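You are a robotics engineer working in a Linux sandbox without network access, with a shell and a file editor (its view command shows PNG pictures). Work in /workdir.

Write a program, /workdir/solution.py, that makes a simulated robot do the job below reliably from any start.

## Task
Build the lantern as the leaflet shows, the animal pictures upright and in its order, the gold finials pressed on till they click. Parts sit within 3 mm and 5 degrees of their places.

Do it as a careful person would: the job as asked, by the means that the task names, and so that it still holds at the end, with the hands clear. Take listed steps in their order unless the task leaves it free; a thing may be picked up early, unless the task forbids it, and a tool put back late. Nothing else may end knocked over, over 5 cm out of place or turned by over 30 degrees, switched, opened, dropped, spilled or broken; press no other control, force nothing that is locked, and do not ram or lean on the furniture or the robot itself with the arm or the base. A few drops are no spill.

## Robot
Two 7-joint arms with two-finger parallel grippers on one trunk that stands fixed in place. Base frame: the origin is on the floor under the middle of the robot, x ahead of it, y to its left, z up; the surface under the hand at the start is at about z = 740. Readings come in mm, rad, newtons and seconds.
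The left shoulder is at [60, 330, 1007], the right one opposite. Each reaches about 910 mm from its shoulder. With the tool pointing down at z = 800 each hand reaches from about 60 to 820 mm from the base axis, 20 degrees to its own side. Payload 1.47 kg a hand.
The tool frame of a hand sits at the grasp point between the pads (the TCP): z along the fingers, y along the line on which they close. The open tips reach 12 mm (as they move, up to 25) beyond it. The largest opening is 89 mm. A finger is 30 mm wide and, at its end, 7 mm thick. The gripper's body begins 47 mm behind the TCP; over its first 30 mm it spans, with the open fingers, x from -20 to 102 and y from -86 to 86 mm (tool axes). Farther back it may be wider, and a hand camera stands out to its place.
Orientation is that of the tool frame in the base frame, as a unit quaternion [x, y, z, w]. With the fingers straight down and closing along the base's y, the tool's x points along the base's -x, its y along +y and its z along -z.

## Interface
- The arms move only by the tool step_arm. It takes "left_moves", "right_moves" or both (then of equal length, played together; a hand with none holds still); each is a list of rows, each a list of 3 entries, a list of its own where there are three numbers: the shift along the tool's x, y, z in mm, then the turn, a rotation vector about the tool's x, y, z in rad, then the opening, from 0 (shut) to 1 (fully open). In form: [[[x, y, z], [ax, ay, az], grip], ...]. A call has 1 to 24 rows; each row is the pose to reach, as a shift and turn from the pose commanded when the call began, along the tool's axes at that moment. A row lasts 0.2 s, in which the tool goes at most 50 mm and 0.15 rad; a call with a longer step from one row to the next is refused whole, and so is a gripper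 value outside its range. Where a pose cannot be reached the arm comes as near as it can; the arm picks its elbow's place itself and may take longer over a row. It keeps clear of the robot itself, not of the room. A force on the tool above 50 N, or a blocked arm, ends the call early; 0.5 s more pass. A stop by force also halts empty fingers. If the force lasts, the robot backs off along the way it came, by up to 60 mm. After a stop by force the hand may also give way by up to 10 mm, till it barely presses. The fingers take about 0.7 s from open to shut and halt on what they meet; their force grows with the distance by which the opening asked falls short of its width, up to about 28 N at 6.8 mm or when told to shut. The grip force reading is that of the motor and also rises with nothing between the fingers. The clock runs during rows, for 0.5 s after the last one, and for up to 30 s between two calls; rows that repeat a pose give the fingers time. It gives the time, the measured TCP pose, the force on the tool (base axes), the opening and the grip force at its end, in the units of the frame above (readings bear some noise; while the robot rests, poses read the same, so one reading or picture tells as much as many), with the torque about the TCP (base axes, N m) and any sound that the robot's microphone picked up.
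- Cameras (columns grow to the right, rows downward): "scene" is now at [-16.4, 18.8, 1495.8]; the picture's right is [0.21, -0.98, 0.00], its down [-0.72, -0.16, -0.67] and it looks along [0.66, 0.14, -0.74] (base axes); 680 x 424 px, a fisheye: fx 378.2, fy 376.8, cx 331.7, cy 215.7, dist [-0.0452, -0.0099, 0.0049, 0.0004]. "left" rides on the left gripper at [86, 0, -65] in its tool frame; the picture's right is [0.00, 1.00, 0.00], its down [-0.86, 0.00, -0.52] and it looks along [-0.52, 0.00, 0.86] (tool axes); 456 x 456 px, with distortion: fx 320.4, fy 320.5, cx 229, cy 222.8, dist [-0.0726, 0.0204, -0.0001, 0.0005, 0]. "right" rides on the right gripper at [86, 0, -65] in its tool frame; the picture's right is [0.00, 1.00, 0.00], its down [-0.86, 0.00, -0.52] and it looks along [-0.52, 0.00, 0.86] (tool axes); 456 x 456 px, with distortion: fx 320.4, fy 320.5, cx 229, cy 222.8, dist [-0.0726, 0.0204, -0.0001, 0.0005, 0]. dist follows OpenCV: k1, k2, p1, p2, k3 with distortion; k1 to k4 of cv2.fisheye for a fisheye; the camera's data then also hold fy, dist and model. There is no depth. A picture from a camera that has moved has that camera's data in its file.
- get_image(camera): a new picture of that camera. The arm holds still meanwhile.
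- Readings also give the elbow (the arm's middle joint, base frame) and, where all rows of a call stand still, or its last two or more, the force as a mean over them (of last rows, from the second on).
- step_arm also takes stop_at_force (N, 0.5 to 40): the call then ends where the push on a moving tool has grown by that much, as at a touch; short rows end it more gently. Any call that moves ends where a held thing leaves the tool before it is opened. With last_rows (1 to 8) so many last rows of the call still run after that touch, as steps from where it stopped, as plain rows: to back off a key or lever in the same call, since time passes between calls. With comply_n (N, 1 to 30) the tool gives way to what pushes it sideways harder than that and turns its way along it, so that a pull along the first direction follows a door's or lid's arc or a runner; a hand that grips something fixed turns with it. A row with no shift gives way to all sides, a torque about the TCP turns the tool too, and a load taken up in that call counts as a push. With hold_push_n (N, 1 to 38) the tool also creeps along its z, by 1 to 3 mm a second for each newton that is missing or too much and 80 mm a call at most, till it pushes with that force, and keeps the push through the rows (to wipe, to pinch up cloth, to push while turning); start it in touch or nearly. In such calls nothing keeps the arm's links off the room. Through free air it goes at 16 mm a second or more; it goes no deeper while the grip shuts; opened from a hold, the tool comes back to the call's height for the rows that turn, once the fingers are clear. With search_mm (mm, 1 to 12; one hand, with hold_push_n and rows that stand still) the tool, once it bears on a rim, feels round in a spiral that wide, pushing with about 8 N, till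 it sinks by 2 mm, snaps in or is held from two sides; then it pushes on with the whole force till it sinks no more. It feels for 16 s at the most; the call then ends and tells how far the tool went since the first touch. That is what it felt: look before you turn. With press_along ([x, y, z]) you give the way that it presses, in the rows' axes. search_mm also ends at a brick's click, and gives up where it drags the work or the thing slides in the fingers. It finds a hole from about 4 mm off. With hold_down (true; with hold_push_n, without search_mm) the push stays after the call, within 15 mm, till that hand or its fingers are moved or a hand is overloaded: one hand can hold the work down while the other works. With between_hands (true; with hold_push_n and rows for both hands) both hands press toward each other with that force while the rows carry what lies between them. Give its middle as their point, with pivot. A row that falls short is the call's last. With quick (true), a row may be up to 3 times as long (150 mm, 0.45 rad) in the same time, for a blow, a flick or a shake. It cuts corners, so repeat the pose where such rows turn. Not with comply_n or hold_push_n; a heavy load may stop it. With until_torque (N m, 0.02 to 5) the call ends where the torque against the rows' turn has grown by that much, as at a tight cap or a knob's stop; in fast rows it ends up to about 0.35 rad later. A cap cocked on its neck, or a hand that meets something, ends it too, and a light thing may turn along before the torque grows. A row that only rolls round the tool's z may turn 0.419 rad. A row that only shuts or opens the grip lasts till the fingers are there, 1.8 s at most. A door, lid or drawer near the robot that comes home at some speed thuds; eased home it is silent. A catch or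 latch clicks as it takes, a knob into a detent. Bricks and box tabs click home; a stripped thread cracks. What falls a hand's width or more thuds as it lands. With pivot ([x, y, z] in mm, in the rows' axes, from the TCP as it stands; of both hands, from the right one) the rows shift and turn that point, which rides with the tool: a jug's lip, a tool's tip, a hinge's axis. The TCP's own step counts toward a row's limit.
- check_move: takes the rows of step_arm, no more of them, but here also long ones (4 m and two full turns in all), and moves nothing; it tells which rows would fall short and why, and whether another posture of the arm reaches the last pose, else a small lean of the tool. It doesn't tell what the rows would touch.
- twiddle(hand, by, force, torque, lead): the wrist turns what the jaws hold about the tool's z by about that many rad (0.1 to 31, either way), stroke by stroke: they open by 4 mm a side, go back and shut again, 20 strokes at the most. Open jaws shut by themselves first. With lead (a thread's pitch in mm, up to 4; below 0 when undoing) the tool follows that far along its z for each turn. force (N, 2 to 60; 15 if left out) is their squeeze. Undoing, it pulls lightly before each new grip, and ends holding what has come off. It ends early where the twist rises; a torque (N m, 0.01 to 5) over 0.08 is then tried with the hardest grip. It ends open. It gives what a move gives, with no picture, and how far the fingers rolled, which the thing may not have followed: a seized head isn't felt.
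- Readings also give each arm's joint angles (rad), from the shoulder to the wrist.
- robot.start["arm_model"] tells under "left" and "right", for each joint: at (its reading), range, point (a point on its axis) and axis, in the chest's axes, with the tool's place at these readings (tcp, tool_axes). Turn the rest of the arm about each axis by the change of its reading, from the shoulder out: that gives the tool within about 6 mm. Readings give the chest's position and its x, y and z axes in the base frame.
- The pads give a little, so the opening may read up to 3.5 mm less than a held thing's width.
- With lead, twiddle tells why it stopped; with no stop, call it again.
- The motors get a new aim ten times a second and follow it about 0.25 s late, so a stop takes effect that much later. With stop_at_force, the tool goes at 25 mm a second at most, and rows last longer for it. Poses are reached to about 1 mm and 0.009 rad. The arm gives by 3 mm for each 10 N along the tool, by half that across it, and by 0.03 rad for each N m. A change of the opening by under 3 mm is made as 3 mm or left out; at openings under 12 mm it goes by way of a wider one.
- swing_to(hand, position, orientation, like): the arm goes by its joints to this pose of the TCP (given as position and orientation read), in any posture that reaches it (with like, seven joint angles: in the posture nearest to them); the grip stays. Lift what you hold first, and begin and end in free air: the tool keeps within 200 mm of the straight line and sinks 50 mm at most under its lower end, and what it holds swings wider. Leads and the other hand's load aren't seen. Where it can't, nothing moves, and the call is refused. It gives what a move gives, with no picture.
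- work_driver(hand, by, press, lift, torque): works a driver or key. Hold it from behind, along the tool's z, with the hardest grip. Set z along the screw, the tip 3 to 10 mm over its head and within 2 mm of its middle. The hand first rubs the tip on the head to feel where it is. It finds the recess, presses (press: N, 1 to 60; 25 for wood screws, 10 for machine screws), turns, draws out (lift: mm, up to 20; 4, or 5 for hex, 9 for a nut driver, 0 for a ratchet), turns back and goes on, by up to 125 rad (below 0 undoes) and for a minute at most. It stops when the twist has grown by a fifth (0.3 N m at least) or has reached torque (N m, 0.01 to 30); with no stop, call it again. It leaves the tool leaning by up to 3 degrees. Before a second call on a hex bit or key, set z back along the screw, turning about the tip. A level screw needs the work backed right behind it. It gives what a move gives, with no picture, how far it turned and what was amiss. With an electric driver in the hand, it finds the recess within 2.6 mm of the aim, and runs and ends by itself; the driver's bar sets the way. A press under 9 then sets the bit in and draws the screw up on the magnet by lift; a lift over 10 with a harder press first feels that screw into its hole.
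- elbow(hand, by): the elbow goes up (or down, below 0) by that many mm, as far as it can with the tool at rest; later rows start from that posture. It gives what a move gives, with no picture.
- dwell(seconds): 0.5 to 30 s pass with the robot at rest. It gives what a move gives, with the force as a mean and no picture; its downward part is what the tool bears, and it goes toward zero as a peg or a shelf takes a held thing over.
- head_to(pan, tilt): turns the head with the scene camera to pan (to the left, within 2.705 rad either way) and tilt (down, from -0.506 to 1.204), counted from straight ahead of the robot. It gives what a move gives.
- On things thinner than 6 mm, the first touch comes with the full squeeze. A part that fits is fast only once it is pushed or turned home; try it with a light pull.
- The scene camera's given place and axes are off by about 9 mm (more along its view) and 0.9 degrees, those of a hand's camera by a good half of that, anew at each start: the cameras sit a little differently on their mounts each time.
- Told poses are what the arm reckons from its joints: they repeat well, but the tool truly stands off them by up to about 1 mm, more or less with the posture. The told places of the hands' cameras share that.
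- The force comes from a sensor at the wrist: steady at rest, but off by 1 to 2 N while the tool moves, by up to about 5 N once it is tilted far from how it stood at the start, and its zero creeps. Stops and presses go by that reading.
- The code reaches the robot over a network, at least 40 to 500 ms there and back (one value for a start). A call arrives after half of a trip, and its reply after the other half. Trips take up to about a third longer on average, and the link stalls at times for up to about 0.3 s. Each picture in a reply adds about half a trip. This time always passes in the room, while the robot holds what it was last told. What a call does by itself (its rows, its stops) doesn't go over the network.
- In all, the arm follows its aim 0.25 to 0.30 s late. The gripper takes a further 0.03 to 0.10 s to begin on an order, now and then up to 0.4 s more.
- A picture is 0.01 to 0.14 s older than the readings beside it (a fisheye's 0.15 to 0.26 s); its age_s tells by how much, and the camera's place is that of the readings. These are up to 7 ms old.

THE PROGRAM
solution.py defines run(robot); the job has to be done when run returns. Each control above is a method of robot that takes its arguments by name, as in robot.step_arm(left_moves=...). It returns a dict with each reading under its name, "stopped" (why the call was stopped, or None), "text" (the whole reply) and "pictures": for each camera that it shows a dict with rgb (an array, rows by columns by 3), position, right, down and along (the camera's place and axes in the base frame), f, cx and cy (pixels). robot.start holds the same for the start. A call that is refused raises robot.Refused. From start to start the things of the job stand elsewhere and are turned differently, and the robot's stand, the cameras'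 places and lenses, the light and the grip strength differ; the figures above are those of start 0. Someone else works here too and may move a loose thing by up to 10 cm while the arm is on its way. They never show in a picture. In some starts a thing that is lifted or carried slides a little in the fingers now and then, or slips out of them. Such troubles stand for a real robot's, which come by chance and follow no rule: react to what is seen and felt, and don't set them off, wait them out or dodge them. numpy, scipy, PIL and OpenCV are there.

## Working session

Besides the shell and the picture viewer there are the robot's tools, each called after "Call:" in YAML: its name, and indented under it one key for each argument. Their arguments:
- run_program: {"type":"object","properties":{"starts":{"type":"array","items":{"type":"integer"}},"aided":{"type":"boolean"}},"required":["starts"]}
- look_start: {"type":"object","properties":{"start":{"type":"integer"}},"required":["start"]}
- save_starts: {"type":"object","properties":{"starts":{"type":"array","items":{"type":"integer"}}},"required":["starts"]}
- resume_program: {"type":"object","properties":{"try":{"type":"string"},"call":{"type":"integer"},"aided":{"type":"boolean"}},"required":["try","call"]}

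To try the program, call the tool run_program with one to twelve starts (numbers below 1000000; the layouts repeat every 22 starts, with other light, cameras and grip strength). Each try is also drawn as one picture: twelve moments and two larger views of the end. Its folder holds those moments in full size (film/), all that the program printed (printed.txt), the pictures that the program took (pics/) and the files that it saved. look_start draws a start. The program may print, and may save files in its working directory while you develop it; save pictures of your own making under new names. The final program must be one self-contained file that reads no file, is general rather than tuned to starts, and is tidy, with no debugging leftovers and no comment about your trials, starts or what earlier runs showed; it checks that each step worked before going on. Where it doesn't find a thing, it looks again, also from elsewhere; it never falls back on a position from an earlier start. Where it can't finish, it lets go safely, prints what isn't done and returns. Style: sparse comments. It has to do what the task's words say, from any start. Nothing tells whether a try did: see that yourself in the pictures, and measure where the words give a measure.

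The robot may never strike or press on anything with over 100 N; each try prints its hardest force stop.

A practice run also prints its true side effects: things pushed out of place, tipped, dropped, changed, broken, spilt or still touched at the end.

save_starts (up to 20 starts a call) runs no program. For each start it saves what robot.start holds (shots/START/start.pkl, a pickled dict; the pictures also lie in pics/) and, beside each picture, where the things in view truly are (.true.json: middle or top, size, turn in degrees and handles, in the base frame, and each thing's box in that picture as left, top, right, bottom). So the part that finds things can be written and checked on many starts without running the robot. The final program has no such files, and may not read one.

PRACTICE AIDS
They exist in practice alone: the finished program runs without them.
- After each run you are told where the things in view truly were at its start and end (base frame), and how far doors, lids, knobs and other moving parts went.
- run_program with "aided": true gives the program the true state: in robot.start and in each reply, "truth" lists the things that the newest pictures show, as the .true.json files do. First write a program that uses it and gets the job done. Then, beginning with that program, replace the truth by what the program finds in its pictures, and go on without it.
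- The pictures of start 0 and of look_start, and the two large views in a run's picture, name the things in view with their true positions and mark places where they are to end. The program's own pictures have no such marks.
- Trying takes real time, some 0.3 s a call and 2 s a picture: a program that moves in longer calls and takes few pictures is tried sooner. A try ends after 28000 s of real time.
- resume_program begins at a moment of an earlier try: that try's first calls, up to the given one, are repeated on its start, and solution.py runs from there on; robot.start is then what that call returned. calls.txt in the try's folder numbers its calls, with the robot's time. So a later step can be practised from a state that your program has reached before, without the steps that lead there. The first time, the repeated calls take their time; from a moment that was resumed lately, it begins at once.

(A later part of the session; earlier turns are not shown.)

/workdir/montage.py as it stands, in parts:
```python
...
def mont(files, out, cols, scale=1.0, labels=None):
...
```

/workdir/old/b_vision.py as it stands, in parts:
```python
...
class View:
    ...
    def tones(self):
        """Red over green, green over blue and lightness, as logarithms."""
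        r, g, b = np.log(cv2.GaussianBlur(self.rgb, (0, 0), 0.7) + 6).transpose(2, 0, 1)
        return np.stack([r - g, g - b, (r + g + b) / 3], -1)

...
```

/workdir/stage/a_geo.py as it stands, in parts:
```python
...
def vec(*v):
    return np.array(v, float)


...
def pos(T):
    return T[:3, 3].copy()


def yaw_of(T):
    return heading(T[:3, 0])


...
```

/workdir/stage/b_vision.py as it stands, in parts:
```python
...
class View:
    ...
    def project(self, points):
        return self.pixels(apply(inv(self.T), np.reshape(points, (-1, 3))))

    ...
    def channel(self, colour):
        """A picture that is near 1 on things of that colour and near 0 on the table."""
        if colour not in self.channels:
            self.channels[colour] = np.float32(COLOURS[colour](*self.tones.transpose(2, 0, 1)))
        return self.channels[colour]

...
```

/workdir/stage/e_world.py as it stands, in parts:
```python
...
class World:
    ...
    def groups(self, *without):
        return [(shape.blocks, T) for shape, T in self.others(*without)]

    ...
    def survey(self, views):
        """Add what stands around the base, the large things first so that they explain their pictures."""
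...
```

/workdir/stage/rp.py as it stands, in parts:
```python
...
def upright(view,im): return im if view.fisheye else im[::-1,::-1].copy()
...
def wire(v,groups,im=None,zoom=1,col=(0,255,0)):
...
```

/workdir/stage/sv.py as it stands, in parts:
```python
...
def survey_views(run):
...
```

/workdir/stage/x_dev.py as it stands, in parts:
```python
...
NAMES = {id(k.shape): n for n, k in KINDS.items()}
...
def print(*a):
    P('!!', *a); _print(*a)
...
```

View /workdir/pics/t.png

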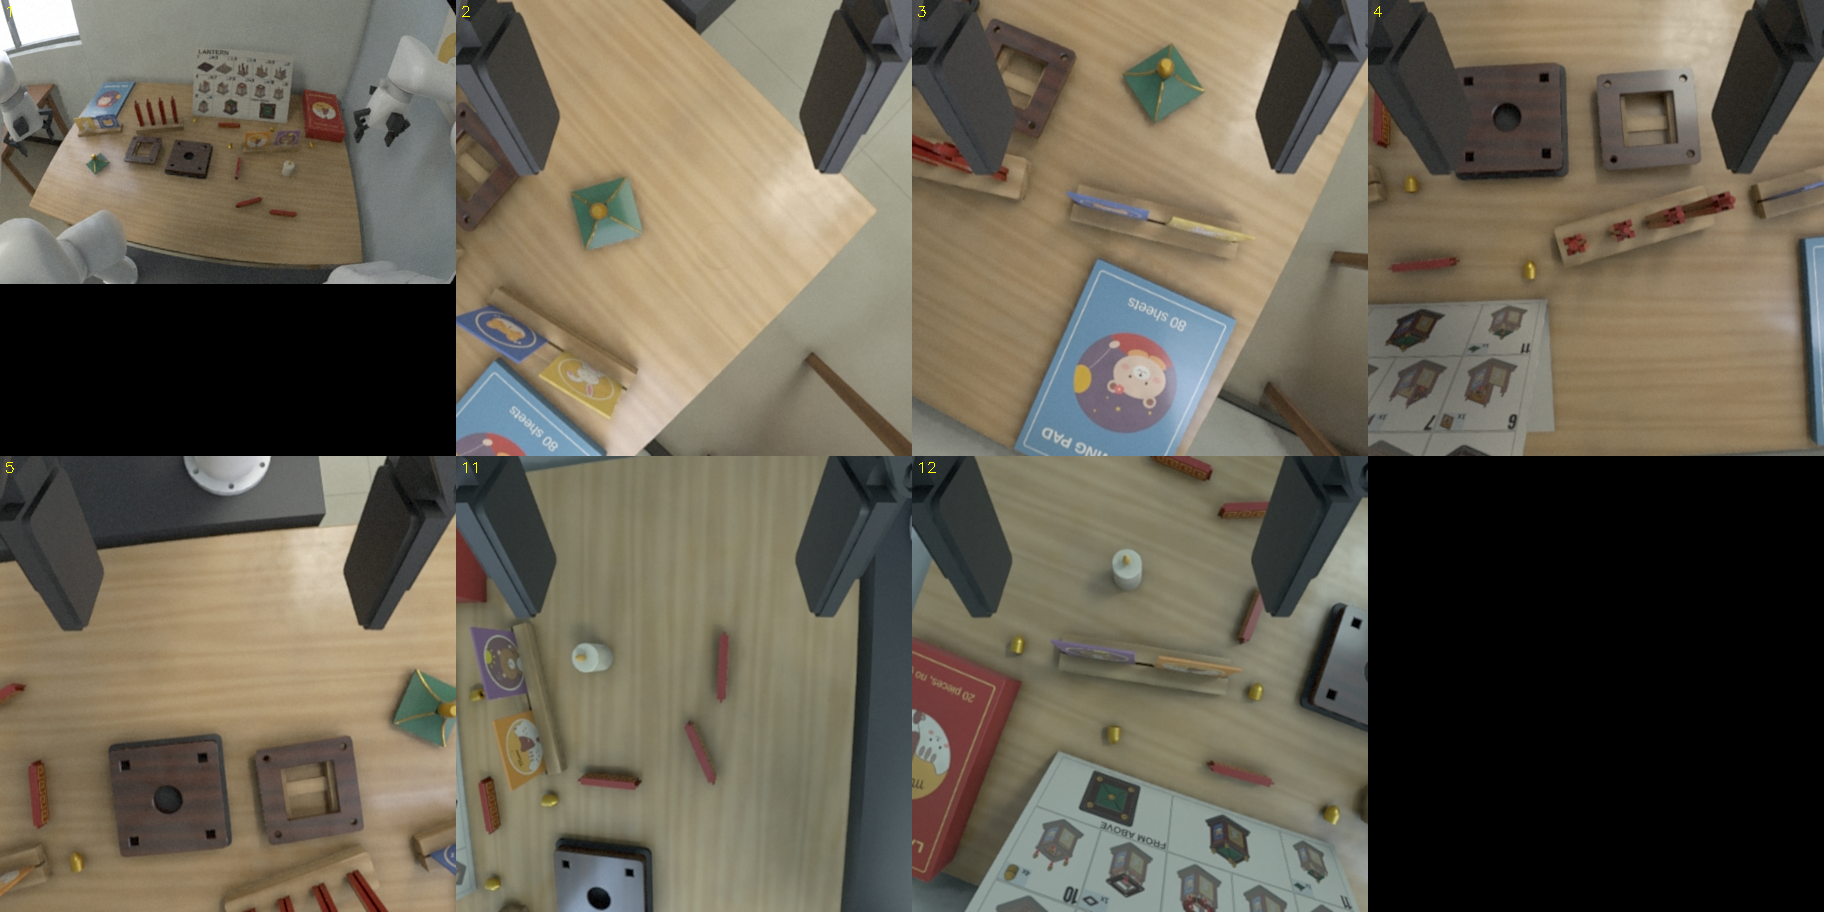

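```bash
cd /workdir/stage && cat > t28.py <<'EOF'
from sv import *
run=sys.argv[1]
world,views=survey_views(run)
views=[v for v in views if v.i in (1,2,3,4,5,11,12)]
for v in views: print(v.i,v.cam,v.camera.wood.round(2).tolist())
_find=World.find
def find(s,views,shape,*a,**k):
    r=_find(s,views,shape,*a,**k); print('find',NAMES.get(id(shape),'row'),[('%.2f'%sc,pos(T)[:2].round().tolist(),round(np.degrees(yaw_of(T)))) for sc,T in r]); return r
World.find=find
world.survey(views)
ims=[]
for v in (views[0],views[5],views[6],views[3]):
    for c in ('wax','bear','paper'):
        im=cv2.cvtColor(np.uint8(np.clip(v.channel(c)*170,0,255)),cv2.COLOR_GRAY2BGR); ims.append(cv2.resize(upright(v,im),(456,456) if v.i>1 else (456,284)))
    ims.append(cv2.resize(upright(v,wire(v,world.groups())),(456,456) if v.i>1 else (456,284)))
mont(ims,'/workdir/pics/t.png',4)
for v,P in ((views[0],(532,-170,770)),(views[5],(532,-170,790)),(views[6],(532,-170,790)),(views[0],(652,-200,830)),(views[5],(652,-200,830))):
    u,w=np.rint(v.project(vec(*P))[0]).astype(int); print(v.i,P,v.tones[w,u].round(2).tolist(),v.rgb[w,u])
EOF
python3 t28.py 051_start8802
```

```text
1 scene [0.20000000298023224, 0.38999998569488525, 4.300000190734863]
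2 left [0.1899999976158142, 0.36000001430511475, 4.840000152587891]
3 left [0.1899999976158142, 0.36000001430511475, 4.840000152587891]
4 left [0.1899999976158142, 0.36000001430511475, 4.840000152587891]
5 left [0.1899999976158142, 0.36000001430511475, 4.840000152587891]
11 right [0.28, 0.46, 4.5]
12 right [0.28, 0.46, 4.5]
find LEAFLET [('0.08', [791.0, 28.0], 0)]
find CARTON [('0.36', [868.0, -362.0], -2)]
find PAD [('0.26', [865.0, 721.0], 3)]
find row [('0.35', [692.0, 368.0], 104)]
find dog [('0.17', [646.0, 596.0], 104)]
find bear [('0.05', [649.0, -163.0], 102)]
find cat [('0.05', [630.0, -49.0], 97)]
find rabbit [('0.18', [615.0, 713.0], 103)]
find frame [('0.46', [548.0, 389.0], 3)]
find roof [('0.46', [457.0, 576.0], 60)]
find candle [('0.13', [935.0, 230.0], 0)]
find rail [('0.20', [358.0, -157.0], 87), ('0.20', [737.0, 71.0], 95), ('0.18', [521.0, 14.0], -1), ('0.17', [384.0, -41.0], 113)]
find finial [('0.18', [614.0, 50.0], -157), ('0.17', [753.0, -109.0], 27), ('0.17', [760.0, 222.0], -3), ('0.15', [688.0, -283.0], 0)]
1 (532, -170, 770) [-0.14000000059604645, -0.11999999731779099, 0.4300000071525574] [111. 104.  88.]
11 (532, -170, 790) [-0.36000001430511475, -0.23999999463558197, 0.3700000047683716] [124. 135. 118.]
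12 (532, -170, 790) [-0.3199999928474426, -0.25999999046325684, 0.20999999344348907] [108. 113.  95.]
1 (652, -200, 830) [0.1599999964237213, -0.6600000262260437, -0.3199999928474426] [53. 37. 48.]
11 (652, -200, 830) [-0.09000000357627869, -0.8199999928474426, -0.27000001072883606] [64. 52. 75.]
```

View /workdir/pics/t.png

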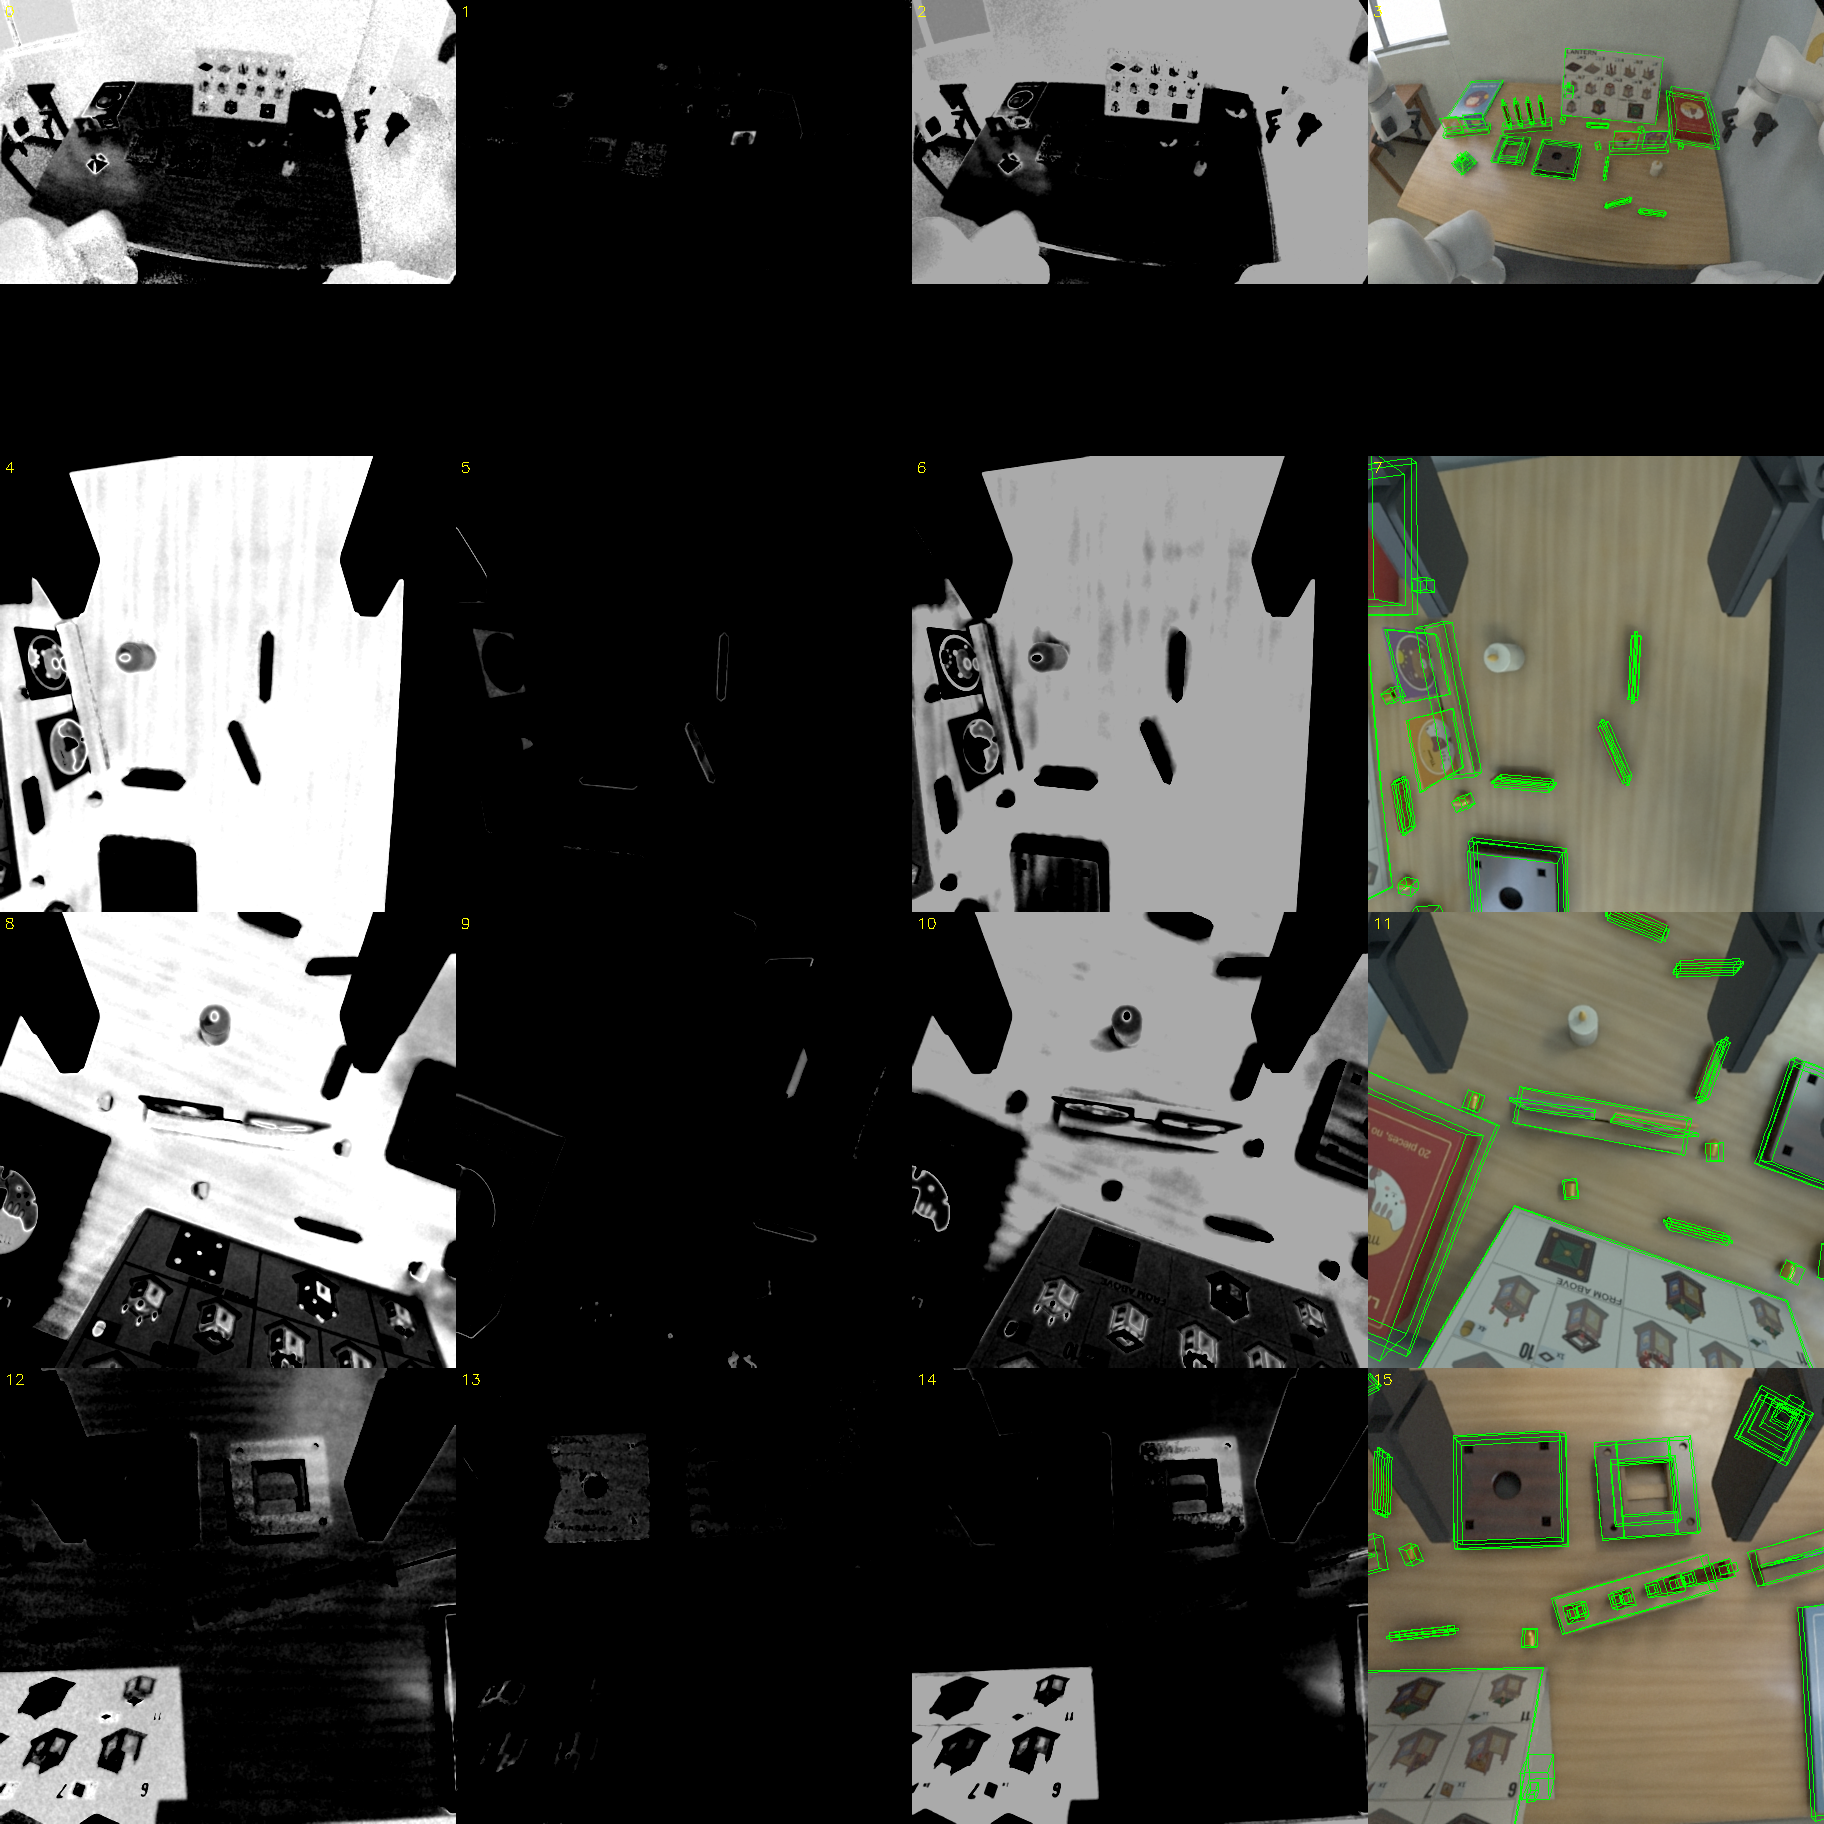

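```bash
cd /workdir && grep -n "PLAN\|^!!" runs/051_start8803/log.txt | cut -c1-170 | sed -n 9,48p; sed -n 1,45p runs/051_start8803/log.txt | grep -v "^   " | cut -c1-200 | head -5; grep -n "CAL\| find " runs/051_start8803/log.txt | head -18 | cut -c1-200
```

```text
283:PLAN bear [ 729. -286.] -> [539. 151.] ['r4:1.1', 'r4:0.0'] 1s call 251 real 944
311:PLAN rail [ 418. -210.] -> [488.  99.] ['l0:0.0', 'l0:0.0'] 1s call 276 real 1012
338:PLAN rail [473. -47.] -> [540.  48.] ['l0:0.0', 'l0:0.0'] 1s call 299 real 1064
352:!! rail: it went astray
364:PLAN rail [588. -76.] -> [540.  48.] ['l0:0.0', 'l0:0.0'] 2s call 322 real 1107
393:PLAN rail [375. -24.] -> [592. 100.] ['l0:0.0', 'l0:0.0'] 1s call 347 real 1165
405:!! rail: it went astray
416:PLAN rail [374. -23.] -> [592. 100.] ['l0:0.0', 'l0:0.0'] 1s call 367 real 1201
452:PLAN rail [495. -31.] -> [540. 151.] ['l1:0.6', 'l1:0.0'] 1s call 394 real 1274
457:!! rail: the left arm fell 10 mm short
458:PLAN rail [495. -31.] -> [540. 151.] ['r1:0.6', 'r1:0.0'] 1s call 398 real 1287
496:PLAN frame [477. 297.] -> [540. 100.] ['l0:1.8', 'l0:0.0'] 0s call 427 real 1366
522:PLAN finial [ 410. -113.] -> [489. 153.] ['r5:4.4', 'r5:1.2'] 33s call 449 real 1450
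531:!! finial: it lies otherwise than it seemed
532:PLAN finial [ 403. -133.] -> [489.  49.] ['l5:5.0', 'l5:1.2'] 42s call 456 real 1511
573:PLAN finial [677. -51.] -> [592. 151.] ['r0:0.0', 'r0:0.0', 'l5:0.0', 'l5:2.0'] 13s call 493 real 1636
586:!! finial: the fingers missed it
587:PLAN finial [725.   5.] -> [592. 151.] ['l4:0.6', 'l4:0.0', 'l5:0.0', 'l5:2.0'] 12s call 504 real 1674
596:!! finial: it lies otherwise than it seemed
597:PLAN finial [668. 117.] -> [592. 151.] ['l9:1.3', 'l9:0.0', 'l5:0.0', 'l5:2.0'] 15s call 511 real 1707
603:!! finial: it lies otherwise than it seemed
604:PLAN finial [740. -10.] -> [592. 151.] ['l3:1.3', 'l3:0.0', 'l5:0.0', 'l5:2.0'] 16s call 515 real 1736
660:PLAN finial [678. -51.] -> [593.  47.] ['l0:1.4', 'l0:0.0', 'r2:0.0', 'r2:3.6'] 8s call 565 real 1885
667:!! finial: it went astray
679:PLAN finial [671.  36.] -> [593.  47.] ['l3:0.6', 'l3:0.0', 'r2:0.0', 'r2:3.6'] 8s call 581 real 1921
686:!! finial: the left arm was stopped: stopped in row 1 (left hand): the force on the tool passed its limit at 63 N (the readings are from after the stop); the commande
687:PLAN finial [671.  36.] -> [593.  47.] ['l7:1.8', 'l7:0.0', 'r2:0.0', 'r2:3.6'] 9s call 587 real 1947
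694:!! finial: the left arm was stopped: stopped in row 1 (left hand): the force on the tool passed its limit at 61 N (the readings are from after the stop); the commande
711:PLAN finial [655.  98.] -> [593.  47.] ['l8:2.3', 'l8:0.0', 'r2:0.0', 'r2:3.6'] 8s call 609 real 2029
714:!! finial: the left arm was stopped: stopped in row 4 (left hand): the force on the tool passed its limit at 62 N (the readings are from after the stop); the commande
715:PLAN finial [671.  36.] -> [593.  47.] ['l8:2.6', 'l8:0.0', 'r2:0.0', 'r2:3.6'] 8s call 611 real 2049
787:!! finial: it went astray
806:!! finial: it went astray
824:!! finial: it went astray
842:PLAN finial [655.  98.] -> [492. 150.] ['l8:6.6', 'l8:0.0', 'r5:0.0', 'r5:2.0'] 5s call 724 real 2314
867:!! finial: the fingers met something on their way down
868:PLAN finial [655.  99.] -> [492. 150.] ['l7:9.5', 'l7:0.0', 'r5:0.0', 'r5:2.0'] 5s call 742 real 2372
888:!! finial: the fingers met something on their way down
889:PLAN finial [654.  98.] -> [492. 150.] ['l3:10.6', 'l3:0.0', 'r5:0.0', 'r5:2.0'] 5s call 755 real 2406
897:!! finial: the left arm was stopped: stopped in row 4 (left hand): the force on the tool passed its limit at 57 N (the readings are from after the stop); the commande
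 look 0 scene call 3
 table [ 188. -536.] [816. 744.]
 look 1 scene call 9
 table [ 188. -536.] [1032.  744.]
 look 2 left call 13
19: find BASE [('0.57', 551, 107)]
32: CAL left 1.00 2508 [-1.2 -0.2  2.2] [-0.03, -0.01, -0.16] base [540.4  99.7] z 0.35 yaw 0.04
53: CAL right 0.96 1926 [-0.1 -3.   4. ] [0.33, 0.26, 0.04] base [540.1  99.4] z -0.35 yaw 0.05
55: find LEAFLET [('0.13', 806, 33)]
56: find CARTON [('0.42', 870, -457)]
57: find PAD [('0.35', 868, 621)]
58: find POST_ROW [('0.51', 697, 250)]
59: find dog [('0.22', 622, 469)]
60: find bear [('0.15', 729, -286)]
61: find cat [('0.14', 723, -167)]
62: find rabbit [('0.18', 647, 585)]
63: find frame [('0.50', 477, 297)]
64: find roof [('0.52', 458, 466)]
65: find candle [('0.63', 311, -202)]
66: find rail [('0.42', 418, -210), ('0.38', 473, -47), ('0.34', 588, -76), ('0.33', 375, -24)]
67: find finial [('0.48', 677, -51), ('0.42', 725, 5), ('0.35', 668, 117), ('0.33', 410, -113)]
362: find rail [('0.33', 495, -31)]
363: find rail [('0.09', 496, -45)]
```

View /workdir/runs/051_start8803/film.png

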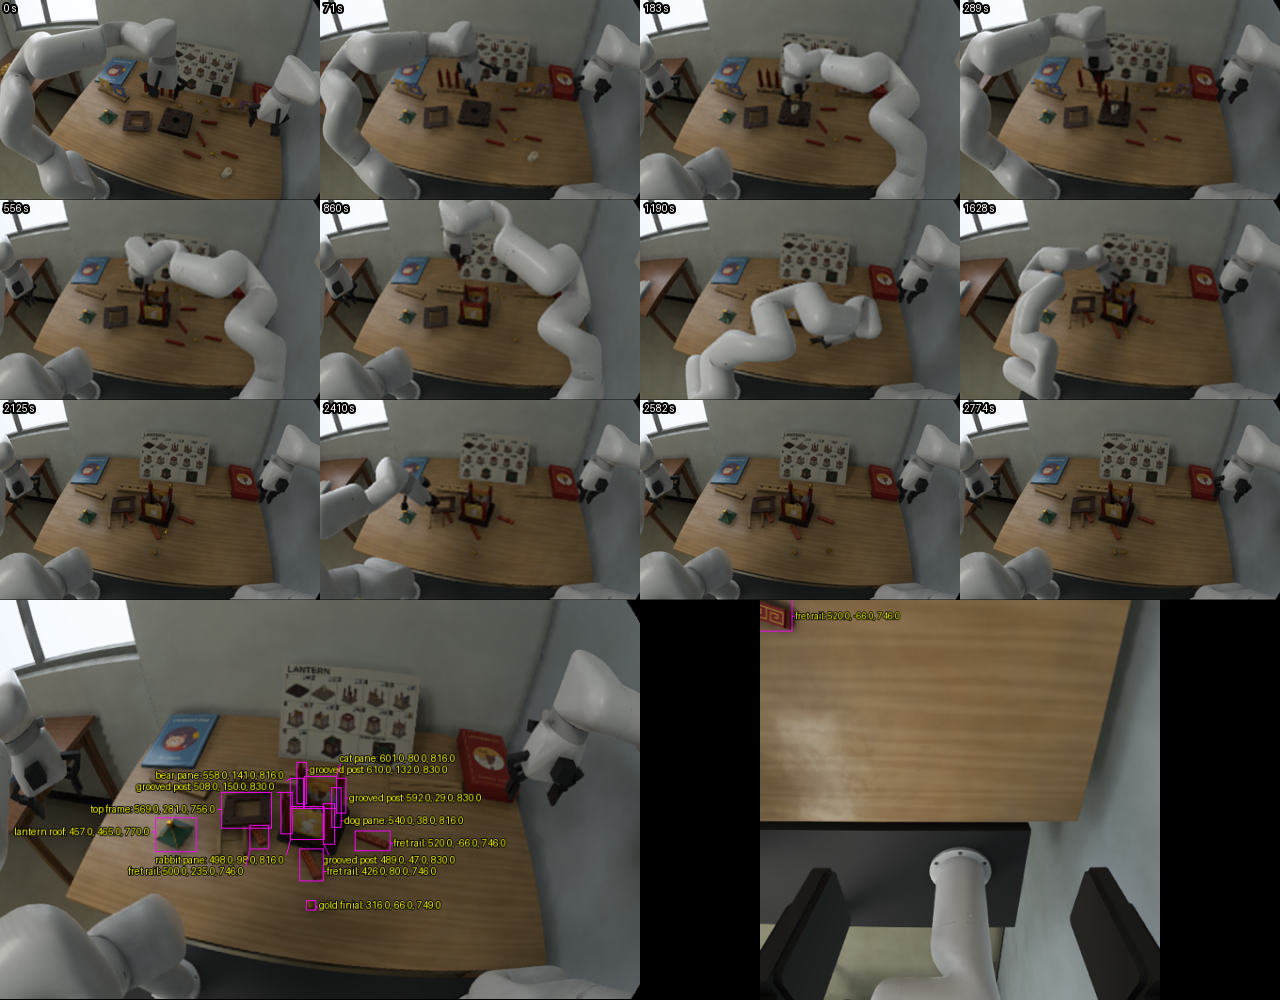

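```bash
cd /workdir && sed -n 338,364p runs/051_start8803/log.txt | cut -c1-200; echo ...; sed -n 393,416p runs/051_start8803/log.txt | cut -c1-200; echo ...;  sed -n 452,458p runs/051_start8803/log.txt | cut -c1-250
```

```text
PLAN rail [473. -47.] -> [540.  48.] ['l0:0.0', 'l0:0.0'] 1s call 299 real 1064
   300 step_ l 2  t610 [ 487.9  100.3 1027.4] F [ 0.8  0.5 -0.1] g 22.8  
   301 swing l 0  t612 [472.9 -46.9 903. ] F [ 0.6  0.3 -0.1] g 22.8  
   302 step_ l 2  t614 [473.8 -47.2 843.9] F [0.2 0.4 0.3] g 22.8  
   303 step_ l 1  t616 [473.4 -47.7 843.2] F [0.4 0.3 0.7] g 30.0  
 look 52 left call 305
 FIT refine rail 0.85 156 moved [-4.8 -3.3 -0. ] deg [ 0.   0.  -0.4] 
 FIT refine rail 0.79 183 moved [ 0.  -0.1 -0. ] deg [0.  0.  0.1] 
   306 step_ l 2  t619 [472.3 -47.7 831.7] F [0.5 0.4 0.2] g 30.0  
   307 step_ l 13 5 t622 [472.5 -47.  768.2] F [0.5 0.5 0.2] g 30.0  
   308 step_ l 1  t623 [472.4 -46.9 768.3] F [0.4 0.4 0.4] g 12.2  
   309 step_ l 8  t626 [472.9 -46.2 843.2] F [ 0.3  0.5 -0.1] g 12.2  
   310 step_ l 2  t628 [472.8 -46.2 902.4] F [ 0.7  0.1 -0.3] g 12.2  
   311 swing l 0  t630 [497.9 -30.3 948.6] F [0.5 0.5 0.5] g 0.0 stopped (left hand): the held thing left the tool; the commanded pose is now the measured one heard: thud | stopped (left hand): the he
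!! rail: it went astray
   312 step_ r 1  t633 [ 400.4 -329.7 1100.1] F [-0.7  0.6 -0.3] g 88.9  
   313 swing l 0  t636 [ 496.3  355.8 1057.7] F [0.5 0.2 0.2] g 0.0  
   314 swing l 0  t637 [ 258.9  538.9 1100.3] F [0.5 0.3 0.1] g 0.0  
   315 swing r 0  t640 [ 397.4 -166.9 1065.9] F [-1.   0.8  0.5] g 88.9  
   316 swing r 0  t641 [ 371.7 -140.5 1015.5] F [-0.9  1.1  0.9] g 88.9  
 look 53 right call 318
   319 swing r 0  t646 [ 361.   -39.6 1023.5] F [-0.8  0.7  0.5] g 88.9  
   320 swing r 0  t648 [ 402.7   37.5 1040.5] F [-0.9  0.7  0.2] g 88.9  
 look 54 right call 322
 find rail [('0.33', 495, -31)]
 find rail [('0.09', 496, -45)]
PLAN rail [588. -76.] -> [540.  48.] ['l0:0.0', 'l0:0.0'] 2s call 322 real 1107
...
PLAN rail [375. -24.] -> [592. 100.] ['l0:0.0', 'l0:0.0'] 1s call 347 real 1165
   348 step_ l 2  t707 [ 539.7   46.8 1027.2] F [ 0.6 -0.1 -0.3] g 22.8  
   349 swing l 0  t713 [374.5 -23.9 903.5] F [0.6 0.2 0.2] g 22.8  
   350 step_ l 2  t714 [375.1 -24.4 843.6] F [0.4 0.4 0.4] g 22.8  
   351 step_ l 1  t716 [374.7 -24.2 843.4] F [0.5 0.5 0.3] g 30.0  
 look 58 left call 353
 FIT refine rail 1.00 189 moved [-0.6  1.2 -0.1] deg [ 0.   0.  -0.1] 
 FIT refine rail 0.96 200 moved [ 0.  -0.1 -0. ] deg [ 0.  0. -0.] 
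   354 step_ l 3  t719 [374.7 -22.6 831.7] F [0.8 0.2 0.3] g 30.0  
   355 step_ l 13 5 t722 [374.7 -23.1 768.5] F [ 0.5 -0.2  0. ] g 30.0  
   356 step_ l 1  t723 [374.7 -23.2 768.4] F [ 0.4 -0.1  0.1] g 12.2  
   357 step_ l 8  t726 [374.5 -23.4 843.3] F [0.9 0.2 0. ] g 0.0 stopped in row 8 (left hand): the held thing left the tool; the commanded pose is now the measured one 
!! rail: it went astray
   358 step_ l 2  t727 [374.4 -23.4 904.1] F [ 0.5  0.3 -0.2] g 0.0  
   359 swing l 0  t730 [ 457.2  323.8 1018.7] F [0.3 0.1 0.2] g 0.0  
   360 swing l 0  t732 [ 259.8  540.  1100.2] F [0.9 0.2 0.4] g 0.0  
   361 swing r 0  t736 [ 289.  -155.  1021.3] F [-0.7  1.4  0.9] g 88.9  
 look 59 right call 363
   364 swing r 0  t741 [ 298.6 -116.2 1008. ] F [-0.6  1.   0.6] g 88.9  
   365 swing r 0  t743 [ 286.4   18.  1047. ] F [-0.8  1.   0.2] g 88.9  
 look 60 right call 367
 find rail [('0.24', 374, -23)]
 find rail [('0.13', 361, -19)]
PLAN rail [374. -23.] -> [592. 100.] ['l0:0.0', 'l0:0.0'] 1s call 367 real 1201
...
PLAN rail [495. -31.] -> [540. 151.] ['l1:0.6', 'l1:0.0'] 1s call 394 real 1274
   395 swing l 0  t812 [506.7  12.6 976. ] F [0.4 0.7 0.3] g 22.8  
   396 step_ l 4  t814 [508.5   8.8 856.6] F [-2.1 -1.1 16.5] g 22.8  
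   397 step_ l 1  t815 [508.8   9.9 855.8] F [-3.7 -2.9 30.7] g 22.8  
   398 step_ l 1  t816 [509.1   9.8 855.8] F [-5.  -3.  45.4] g 23.2  
!! rail: the left arm fell 10 mm short
PLAN rail [495. -31.] -> [540. 151.] ['r1:0.6', 'r1:0.0'] 1s call 398 real 1287
```

```bash
cd /workdir && sed -n 573,716p runs/051_start8803/log.txt | cut -c1-190
```

```text
PLAN finial [677. -51.] -> [592. 151.] ['r0:0.0', 'r0:0.0', 'l5:0.0', 'l5:2.0'] 13s call 493 real 1636
   494 swing l 0  t1071 [ 463.1  375.9 1069.5] F [ 0.5  0.1 -0.4] g 0.0  
   495 swing l 0  t1073 [ 261.4  539.6 1099.8] F [ 0.6  0.  -0.2] g 0.0  
   496 swing r 0  t1075 [ 582.9 -214.1 1028.8] F [-0.6  0.7  0.4] g 33.8  
   497 swing r 0  t1077 [669.5 -43.5 842.7] F [-0.5  0.8 -0.3] g 33.8  
 look 76 right call 499
 FIT refine finial 0.64 44 moved [ 0.2 -1.  -0. ] deg [5.1 0.  0. ] 
 FIT refine finial 0.57 40 moved [ 0.6 -0.6 -0. ] deg [1.4 0.  0. ] 
   500 step_ r 3  t1080 [670.7 -44.7 830.5] F [-0.9  0.7  0.3] g 33.8  
   501 step_ r 13 5 t1083 [670.  -43.9 768.2] F [-0.9  0.9  0.5] g 33.8  
   502 step_ r 1  t1085 [669.8 -43.9 767.9] F [-0.7  0.7  0.4] g 0.0  
   503 step_ r 1  t1086 [669.8 -43.9 768. ] F [-0.8  0.6  0.2] g 33.8  
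   504 step_ r 8  t1088 [669.4 -43.6 843.1] F [-0.6  0.8  0.1] g 33.8  
!! finial: the fingers missed it
PLAN finial [725.   5.] -> [592. 151.] ['l4:0.6', 'l4:0.0', 'l5:0.0', 'l5:2.0'] 12s call 504 real 1674
   505 swing r 0  t1103 [ 581.7 -213.1 1027.1] F [-0.5  0.9  0.3] g 33.8  
   506 swing r 0  t1105 [ 400.2 -329.5 1099.7] F [-0.2  0.5  0.6] g 33.8  
   507 swing l 0  t1107 [ 608.7  421.4 1051.1] F [ 0.3  0.  -0.5] g 0.0  
   508 swing l 0  t1110 [730.5   3.3 846.6] F [0.4 0.1 0.2] g 0.0  
   509 step_ l 1  t1112 [729.3   0.9 845.3] F [ 0.2  0.2 -0.2] g 33.8  
 look 77 left call 511
 FIT refine finial 0.78 51 moved [-3.1  1.7 -0. ] deg [174.5  -0.   -0. ] 
 FIT refine finial 0.76 48 moved [-0.1 -0.  -0. ] deg [-0.6  0.   0. ] 
!! finial: it lies otherwise than it seemed
PLAN finial [668. 117.] -> [592. 151.] ['l9:1.3', 'l9:0.0', 'l5:0.0', 'l5:2.0'] 15s call 511 real 1707
   512 swing l 0  t1130 [666.2 114.4 905.9] F [0.8 0.2 0.1] g 33.8  
   513 step_ l 2  t1131 [666.5 114.4 846. ] F [0.5 0.2 0.7] g 33.8  
 look 78 left call 515
 FIT refine finial 0.75 48 moved [ 1.4  2.5 -0. ] deg [-178.   -0.   -0.] 
 FIT refine finial 0.67 44 moved [ 0.4 -0.3 -0. ] deg [-0.6  0.   0. ] 
!! finial: it lies otherwise than it seemed
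PLAN finial [740. -10.] -> [592. 151.] ['l3:1.3', 'l3:0.0', 'l5:0.0', 'l5:2.0'] 16s call 515 real 1736
   516 step_ l 2  t1147 [666.1 114.8 905.3] F [ 0.9  0.1 -0.2] g 33.8  
   517 swing l 0  t1150 [730.7  -0.6 845.2] F [0.5 0.2 0.3] g 33.8  
 look 79 left call 519
 FIT refine finial 0.89 58 moved [ 0.5  0.6 -0. ] deg [ 0.2  0.  -0. ] 
 FIT refine finial 0.85 56 moved [-0. -0. -0.] deg [-0.  0.  0.] 
   520 step_ l 3  t1153 [730.9   0.8 833.4] F [0.4 0.3 0.2] g 33.8  
   521 step_ l 13 5 t1156 [731.2  -0.1 769.6] F [0.3 0.3 0.1] g 33.8  
   522 step_ l 1  t1158 [731.   -0.3 769.4] F [0.2 0.2 0.1] g 17.9  
   523 step_ l 8  t1160 [731.   -0.3 844.5] F [ 0.3 -0.4  0.6] g 17.9  
   524 step_ l 2  t1162 [731.3   0.2 905.1] F [0.1 0.  0.2] g 17.9  
   525 swing l 0  t1165 [548.7 -51.  892.1] F [ 0.5 -0.1  0. ] g 17.9  
   526 swing l 0  t1168 [366.   -7.  874.9] F [0.5 0.1 0.1] g 17.9  
   527 step_ l 2  t1169 [366.2  -7.4 814.4] F [ 0.   0.1 -0.4] g 17.9  
   528 step_ l 4  t1171 [365.8  -7.3 810.2] F [ 0.5  0.2 -0.1] g 17.9  
   529 step_ l 24 3.5 t1176 [366.2  -7.1 779.2] F [ 0.3  0.6 -0.3] g 17.9  
   530 step_ l 16 3.5 t1179 [365.8  -7.2 768.9] F [0.2 0.5 0. ] g 17.9 STOP 
 LOWER finial from 36 short -0.6 off [-0.3  0.2]
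   531 step_ l 1  t1180 [365.8  -7.2 768.9] F [ 0.2  0.6 -0.3] g 28.1  
   532 step_ l 8  t1183 [365.4  -7.7 844.7] F [ 0.2  0.6 -0.2] g 28.1  
   533 swing l 0  t1185 [372.3 -16.5 834.9] F [ 0.3  0.  -0.2] g 28.1  
   534 swing l 0  t1186 [366.5 -21.4 842.4] F [ 0.1 -0.1 -0.9] g 28.1  
   535 step_ l 1  t1187 [366.3 -21.4 842. ] F [ 0.5  0.2 -0.8] g 33.8  
 look 80 left call 537
 FIT refine finial 0.81 54 moved [ 2.   0.3 -0. ] deg [-0.9  0.  -0. ] 
 FIT refine finial 0.69 45 moved [ 0.2  0.4 -0. ] deg [-0.9  0.  -0. ] 
   538 step_ l 3  t1190 [368.3 -21.4 829.7] F [ 0.3  0.  -0.6] g 33.8  
   539 step_ l 13 5 t1194 [367.6 -21.2 766.9] F [ 0.2  0.3 -1.1] g 33.8  
   540 step_ l 1  t1195 [367.6 -21.2 766.9] F [ 0.3  0.3 -0.8] g 17.1  
   541 step_ l 8  t1197 [367.7 -20.9 841.9] F [ 0.2 -0.2 -1. ] g 17.1  
   542 step_ l 2  t1199 [366.3 -20.1 901.4] F [ 0.2  0.1 -1.2] g 17.5  
   543 swing l 0  t1201 [470.1  58.  999. ] F [ 0.6  0.5 -0.5] g 17.5  
   544 swing l 0  t1203 [ 546.4  181.8 1161.9] F [0.4 0.7 0. ] g 17.5  
   545 step_ l 6  t1206 [604.1 164.5 961. ] F [ 0.6  0.2 -0.1] g 17.5  
 look 81 left call 547
 LANTERN 0.57 260 [-0.4  0.3  0.2] 0.21 deg -> [539.3  99.8] 0.16
   548 step_ l 4  t1209 [604.2 164.5 957.6] F [0.7 0.7 0.3] g 17.5  
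   549 step_ l 24 8 t1215 [603.9 164.4 927.8] F [0.7 0.7 0.3] g 17.5  
   550 step_ l 10 8 t1217 [604.6 163.9 926.9] F [0.5 0.7 1.5] g 17.5 STOP 
 LOWER finial from 28 short 2.3 off [ 1.  -1.1]
   551 step_ l 1  t1218 [603.2 164.3 926.6] F [0.7 0.6 0.3] g 28.5  
   552 step_ l 8  t1220 [ 603.4  164.8 1001.1] F [0.6 0.3 0.2] g 28.5  
   553 step_ l 1  t1222 [ 603.4  164.6 1001.4] F [0.3 0.3 0.4] g 0.0  
   554 swing l 0  t1224 [591.2 151.6 986.8] F [-0.1  0.6 -0.2] g 0.0  
   555 step_ l 4  t1226 [590.9 152.  976.7] F [0.3 0.3 0. ] g 0.0  
   556 step_ l 16 3 t1230 [591.9 151.9 948. ] F [0.1 0.2 0.1] g 0.0 STOP 
   557 step_ l 24 15 t1232 [592.9 151.9 948. ] F [0.2 0.4 0.8] g 0.0 STOP 
   558 step_ l 4  t1233 [589.9 152.  952.7] F [0.4 0.2 0.2] g 0.0  
   559 step_ l 6 3 t1235 [591.3 152.  947.8] F [0.4 0.2 0.5] g 0.0 STOP 
   560 step_ l 24 25 t1238 [596.2 150.4 946.9] F [-0.2  0.6  1.6] g 0.0 STOP heard: snap | stopped in row 12 (left hand): the force on the tool changed by as much as was asked; the commanded
   561 step_ l 4  t1240 [590.9 152.2 952.1] F [0.4 0.3 0.4] g 0.0  
   562 step_ l 6 3 t1242 [591.9 151.9 946.5] F [-0.2  0.8  0.7] g 0.0 STOP 
   563 step_ l 8  t1244 [591.4 151.8 996.9] F [0.2 0.3 0.2] g 0.0  
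 PRESS finial left height -0.5 clicks 1
 look 82 left call 565
 LANTERN 0.64 435 [ 1.  -0.7  0.1] 0.07 deg -> [540.3  99.2] 0.23
PLAN finial [678. -51.] -> [593.  47.] ['l0:1.4', 'l0:0.0', 'r2:0.0', 'r2:3.6'] 8s call 565 real 1885
   566 swing l 0  t1256 [658.6  51.1 936.1] F [ 0.3 -0.1  0.1] g 0.0  
   567 swing l 0  t1258 [670.6 -43.6 844.5] F [ 0.3  0.4 -0.2] g 0.0  
   568 step_ l 1  t1260 [670.3 -44.3 841.9] F [0.1 0.2 0.2] g 33.8  
 look 83 left call 570
 FIT refine finial 0.01 1 moved [-2.   2.3  0. ] deg [-179.9   -0.    -0. ] 
 FIT refine finial 0.02 1 moved [ 0.  0. -0.] deg [-0.  0.  0.] 
!! finial: it went astray
   571 step_ r 1  t1264 [ 400.5 -330.3 1099.8] F [-0.4  0.2  0.4] g 88.5  
   572 swing l 0  t1266 [ 607.3  399.1 1071.8] F [0.6 0.  0. ] g 33.8  
   573 swing l 0  t1269 [ 260.6  539.9 1100.8] F [ 0.1  0.3 -0.1] g 33.8  
   574 swing r 0  t1271 [ 518.4 -227.3 1029.2] F [-0.4  0.3  0.6] g 88.5  
   575 swing r 0  t1273 [ 513.3 -116.1 1012.5] F [-0.6  0.4  0.9] g 88.5  
 look 84 right call 577
   578 swing r 0  t1277 [ 547.9   -3.4 1013.4] F [-0.7  0.3  0.5] g 88.5  
   579 swing r 0  t1278 [ 585.5   39.  1040.3] F [-0.3 -0.1  0.3] g 88.5  
 look 85 right call 581
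 find finial [('0.54', 671, 36)]
 find finial [('0.30', 676, 44)]
PLAN finial [671.  36.] -> [593.  47.] ['l3:0.6', 'l3:0.0', 'r2:0.0', 'r2:3.6'] 8s call 581 real 1921
   582 swing r 0  t1292 [ 399.9 -330.6 1100.1] F [-0.3  0.4  0.3] g 88.5  
   583 swing l 0  t1294 [ 528.7  409.7 1093. ] F [0.4 0.  0.1] g 33.8  
   584 swing l 0  t1297 [639.5  72.1 975.4] F [0.4 0.6 0.2] g 33.8  
   585 step_ l 4  t1299 [644.7  71.4 863.5] F [ 3.8  0.4 23.9] g 34.6  
   586 step_ l 1  t1300 [643.8  71.4 863.3] F [ 9.8  0.6 43.8] g 34.6  
   587 step_ l 1  t1301 [645.3  71.5 862.4] F [1.5 1.2 3. ] g 33.8 stopped in row 1 (left hand): the force on the tool passed its limit at 63 N (the readings are from after the stop); the co
!! finial: the left arm was stopped: stopped in row 1 (left hand): the force on the tool passed its limit at 63 N (the readings are from after the stop); the commanded pose is now the measur
PLAN finial [671.  36.] -> [593.  47.] ['l7:1.8', 'l7:0.0', 'r2:0.0', 'r2:3.6'] 9s call 587 real 1947
   588 step_ l 4  t1314 [643.7  70.7 991.6] F [0.5 0.3 0.1] g 33.8  stops so far: 1, the hardest at 63 N
   589 step_ l 1  t1314 [644.7  72.1 992.1] F [0.4 0.5 0.1] g 33.8  stops so far: 1, the hardest at 63 N
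   590 swing l 0  t1319 [639.2  70.7 974.2] F [0.4 0.2 0.2] g 33.8  stops so far: 1, the hardest at 63 N
   591 step_ l 4  t1320 [644.1  70.2 864. ] F [ 3.8  1.1 24.9] g 34.6  stops so far: 1, the hardest at 63 N
   592 step_ l 1  t1321 [644.3  70.4 863.1] F [ 7.5  0.7 46. ] g 35.3  stops so far: 1, the hardest at 63 N
   593 step_ l 1  t1322 [645.   70.1 862.3] F [1.2 0.5 1.2] g 33.8 stopped in row 1 (left hand): the force on the tool passed its limit at 61 N (the readings are from after the stop); the co
!! finial: the left arm was stopped: stopped in row 1 (left hand): the force on the tool passed its limit at 61 N (the readings are from after the stop); the commanded pose is now the measur
   594 step_ l 1  t1324 [648.   69.3 866.4] F [11.3 -3.8  3.2] g 87.0  stops so far: 2, the hardest at 63 N
   595 step_ l 4  t1326 [644.7  71.3 992.7] F [0.4 0.5 0.5] g 88.9  heard: pop | stops so far: 2, the hardest at 63 N
   596 step_ l 1  t1327 [647.8  68.5 996.3] F [0.7 0.  0. ] g 88.9  stops so far: 2, the hardest at 63 N
   597 swing l 0  t1329 [ 657.6   96.1 1029.3] F [ 0.1 -0.1 -0.4] g 88.5  stops so far: 2, the hardest at 63 N
   598 swing l 0  t1331 [ 624.1  122.4 1059. ] F [ 0.2  0.  -0.2] g 88.9  stops so far: 2, the hardest at 63 N
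 look 86 left call 600
   601 swing l 0  t1334 [ 662.7  225.3 1039.7] F [ 0.1 -0.2  0.4] g 88.9  stops so far: 2, the hardest at 63 N
 look 87 left call 603
 find finial [('0.57', 655, 98)]
 find finial [('0.40', 660, 106)]
   604 swing l 0  t1339 [ 641.1   62.9 1059.6] F [ 0.3 -0.4  0.2] g 88.9  stops so far: 2, the hardest at 63 N
 look 88 left call 606
   607 swing l 0  t1343 [ 686.3  162.1 1040.2] F [ 0.2 -0.7  0.5] g 88.9  stops so far: 2, the hardest at 63 N
 look 89 left call 609
 find finial [('0.56', 671, 36)]
 find finial [('0.42', 676, 43)]
PLAN finial [655.  98.] -> [593.  47.] ['l8:2.3', 'l8:0.0', 'r2:0.0', 'r2:3.6'] 8s call 609 real 2029
   610 swing l 0  t1357 [643.8 165.3 975.6] F [0.9 0.2 0.4] g 88.9  stops so far: 2, the hardest at 63 N
   611 step_ l 4  t1359 [635.4 150.3 908.3] F [ 0.  -0.7 -0.9] g 88.9 stopped in row 4 (left hand): the force on the tool passed its limit at 62 N (the readings are from after the stop); the
!! finial: the left arm was stopped: stopped in row 4 (left hand): the force on the tool passed its limit at 62 N (the readings are from after the stop); the commanded pose is now the measur
PLAN finial [671.  36.] -> [593.  47.] ['l8:2.6', 'l8:0.0', 'r2:0.0', 'r2:3.6'] 8s call 611 real 2049
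   612 step_ l 2  t1368 [636.4 150.6 971.4] F [0.8 0.3 0.4] g 88.9  stops so far: 3, the hardest at 63 N
```

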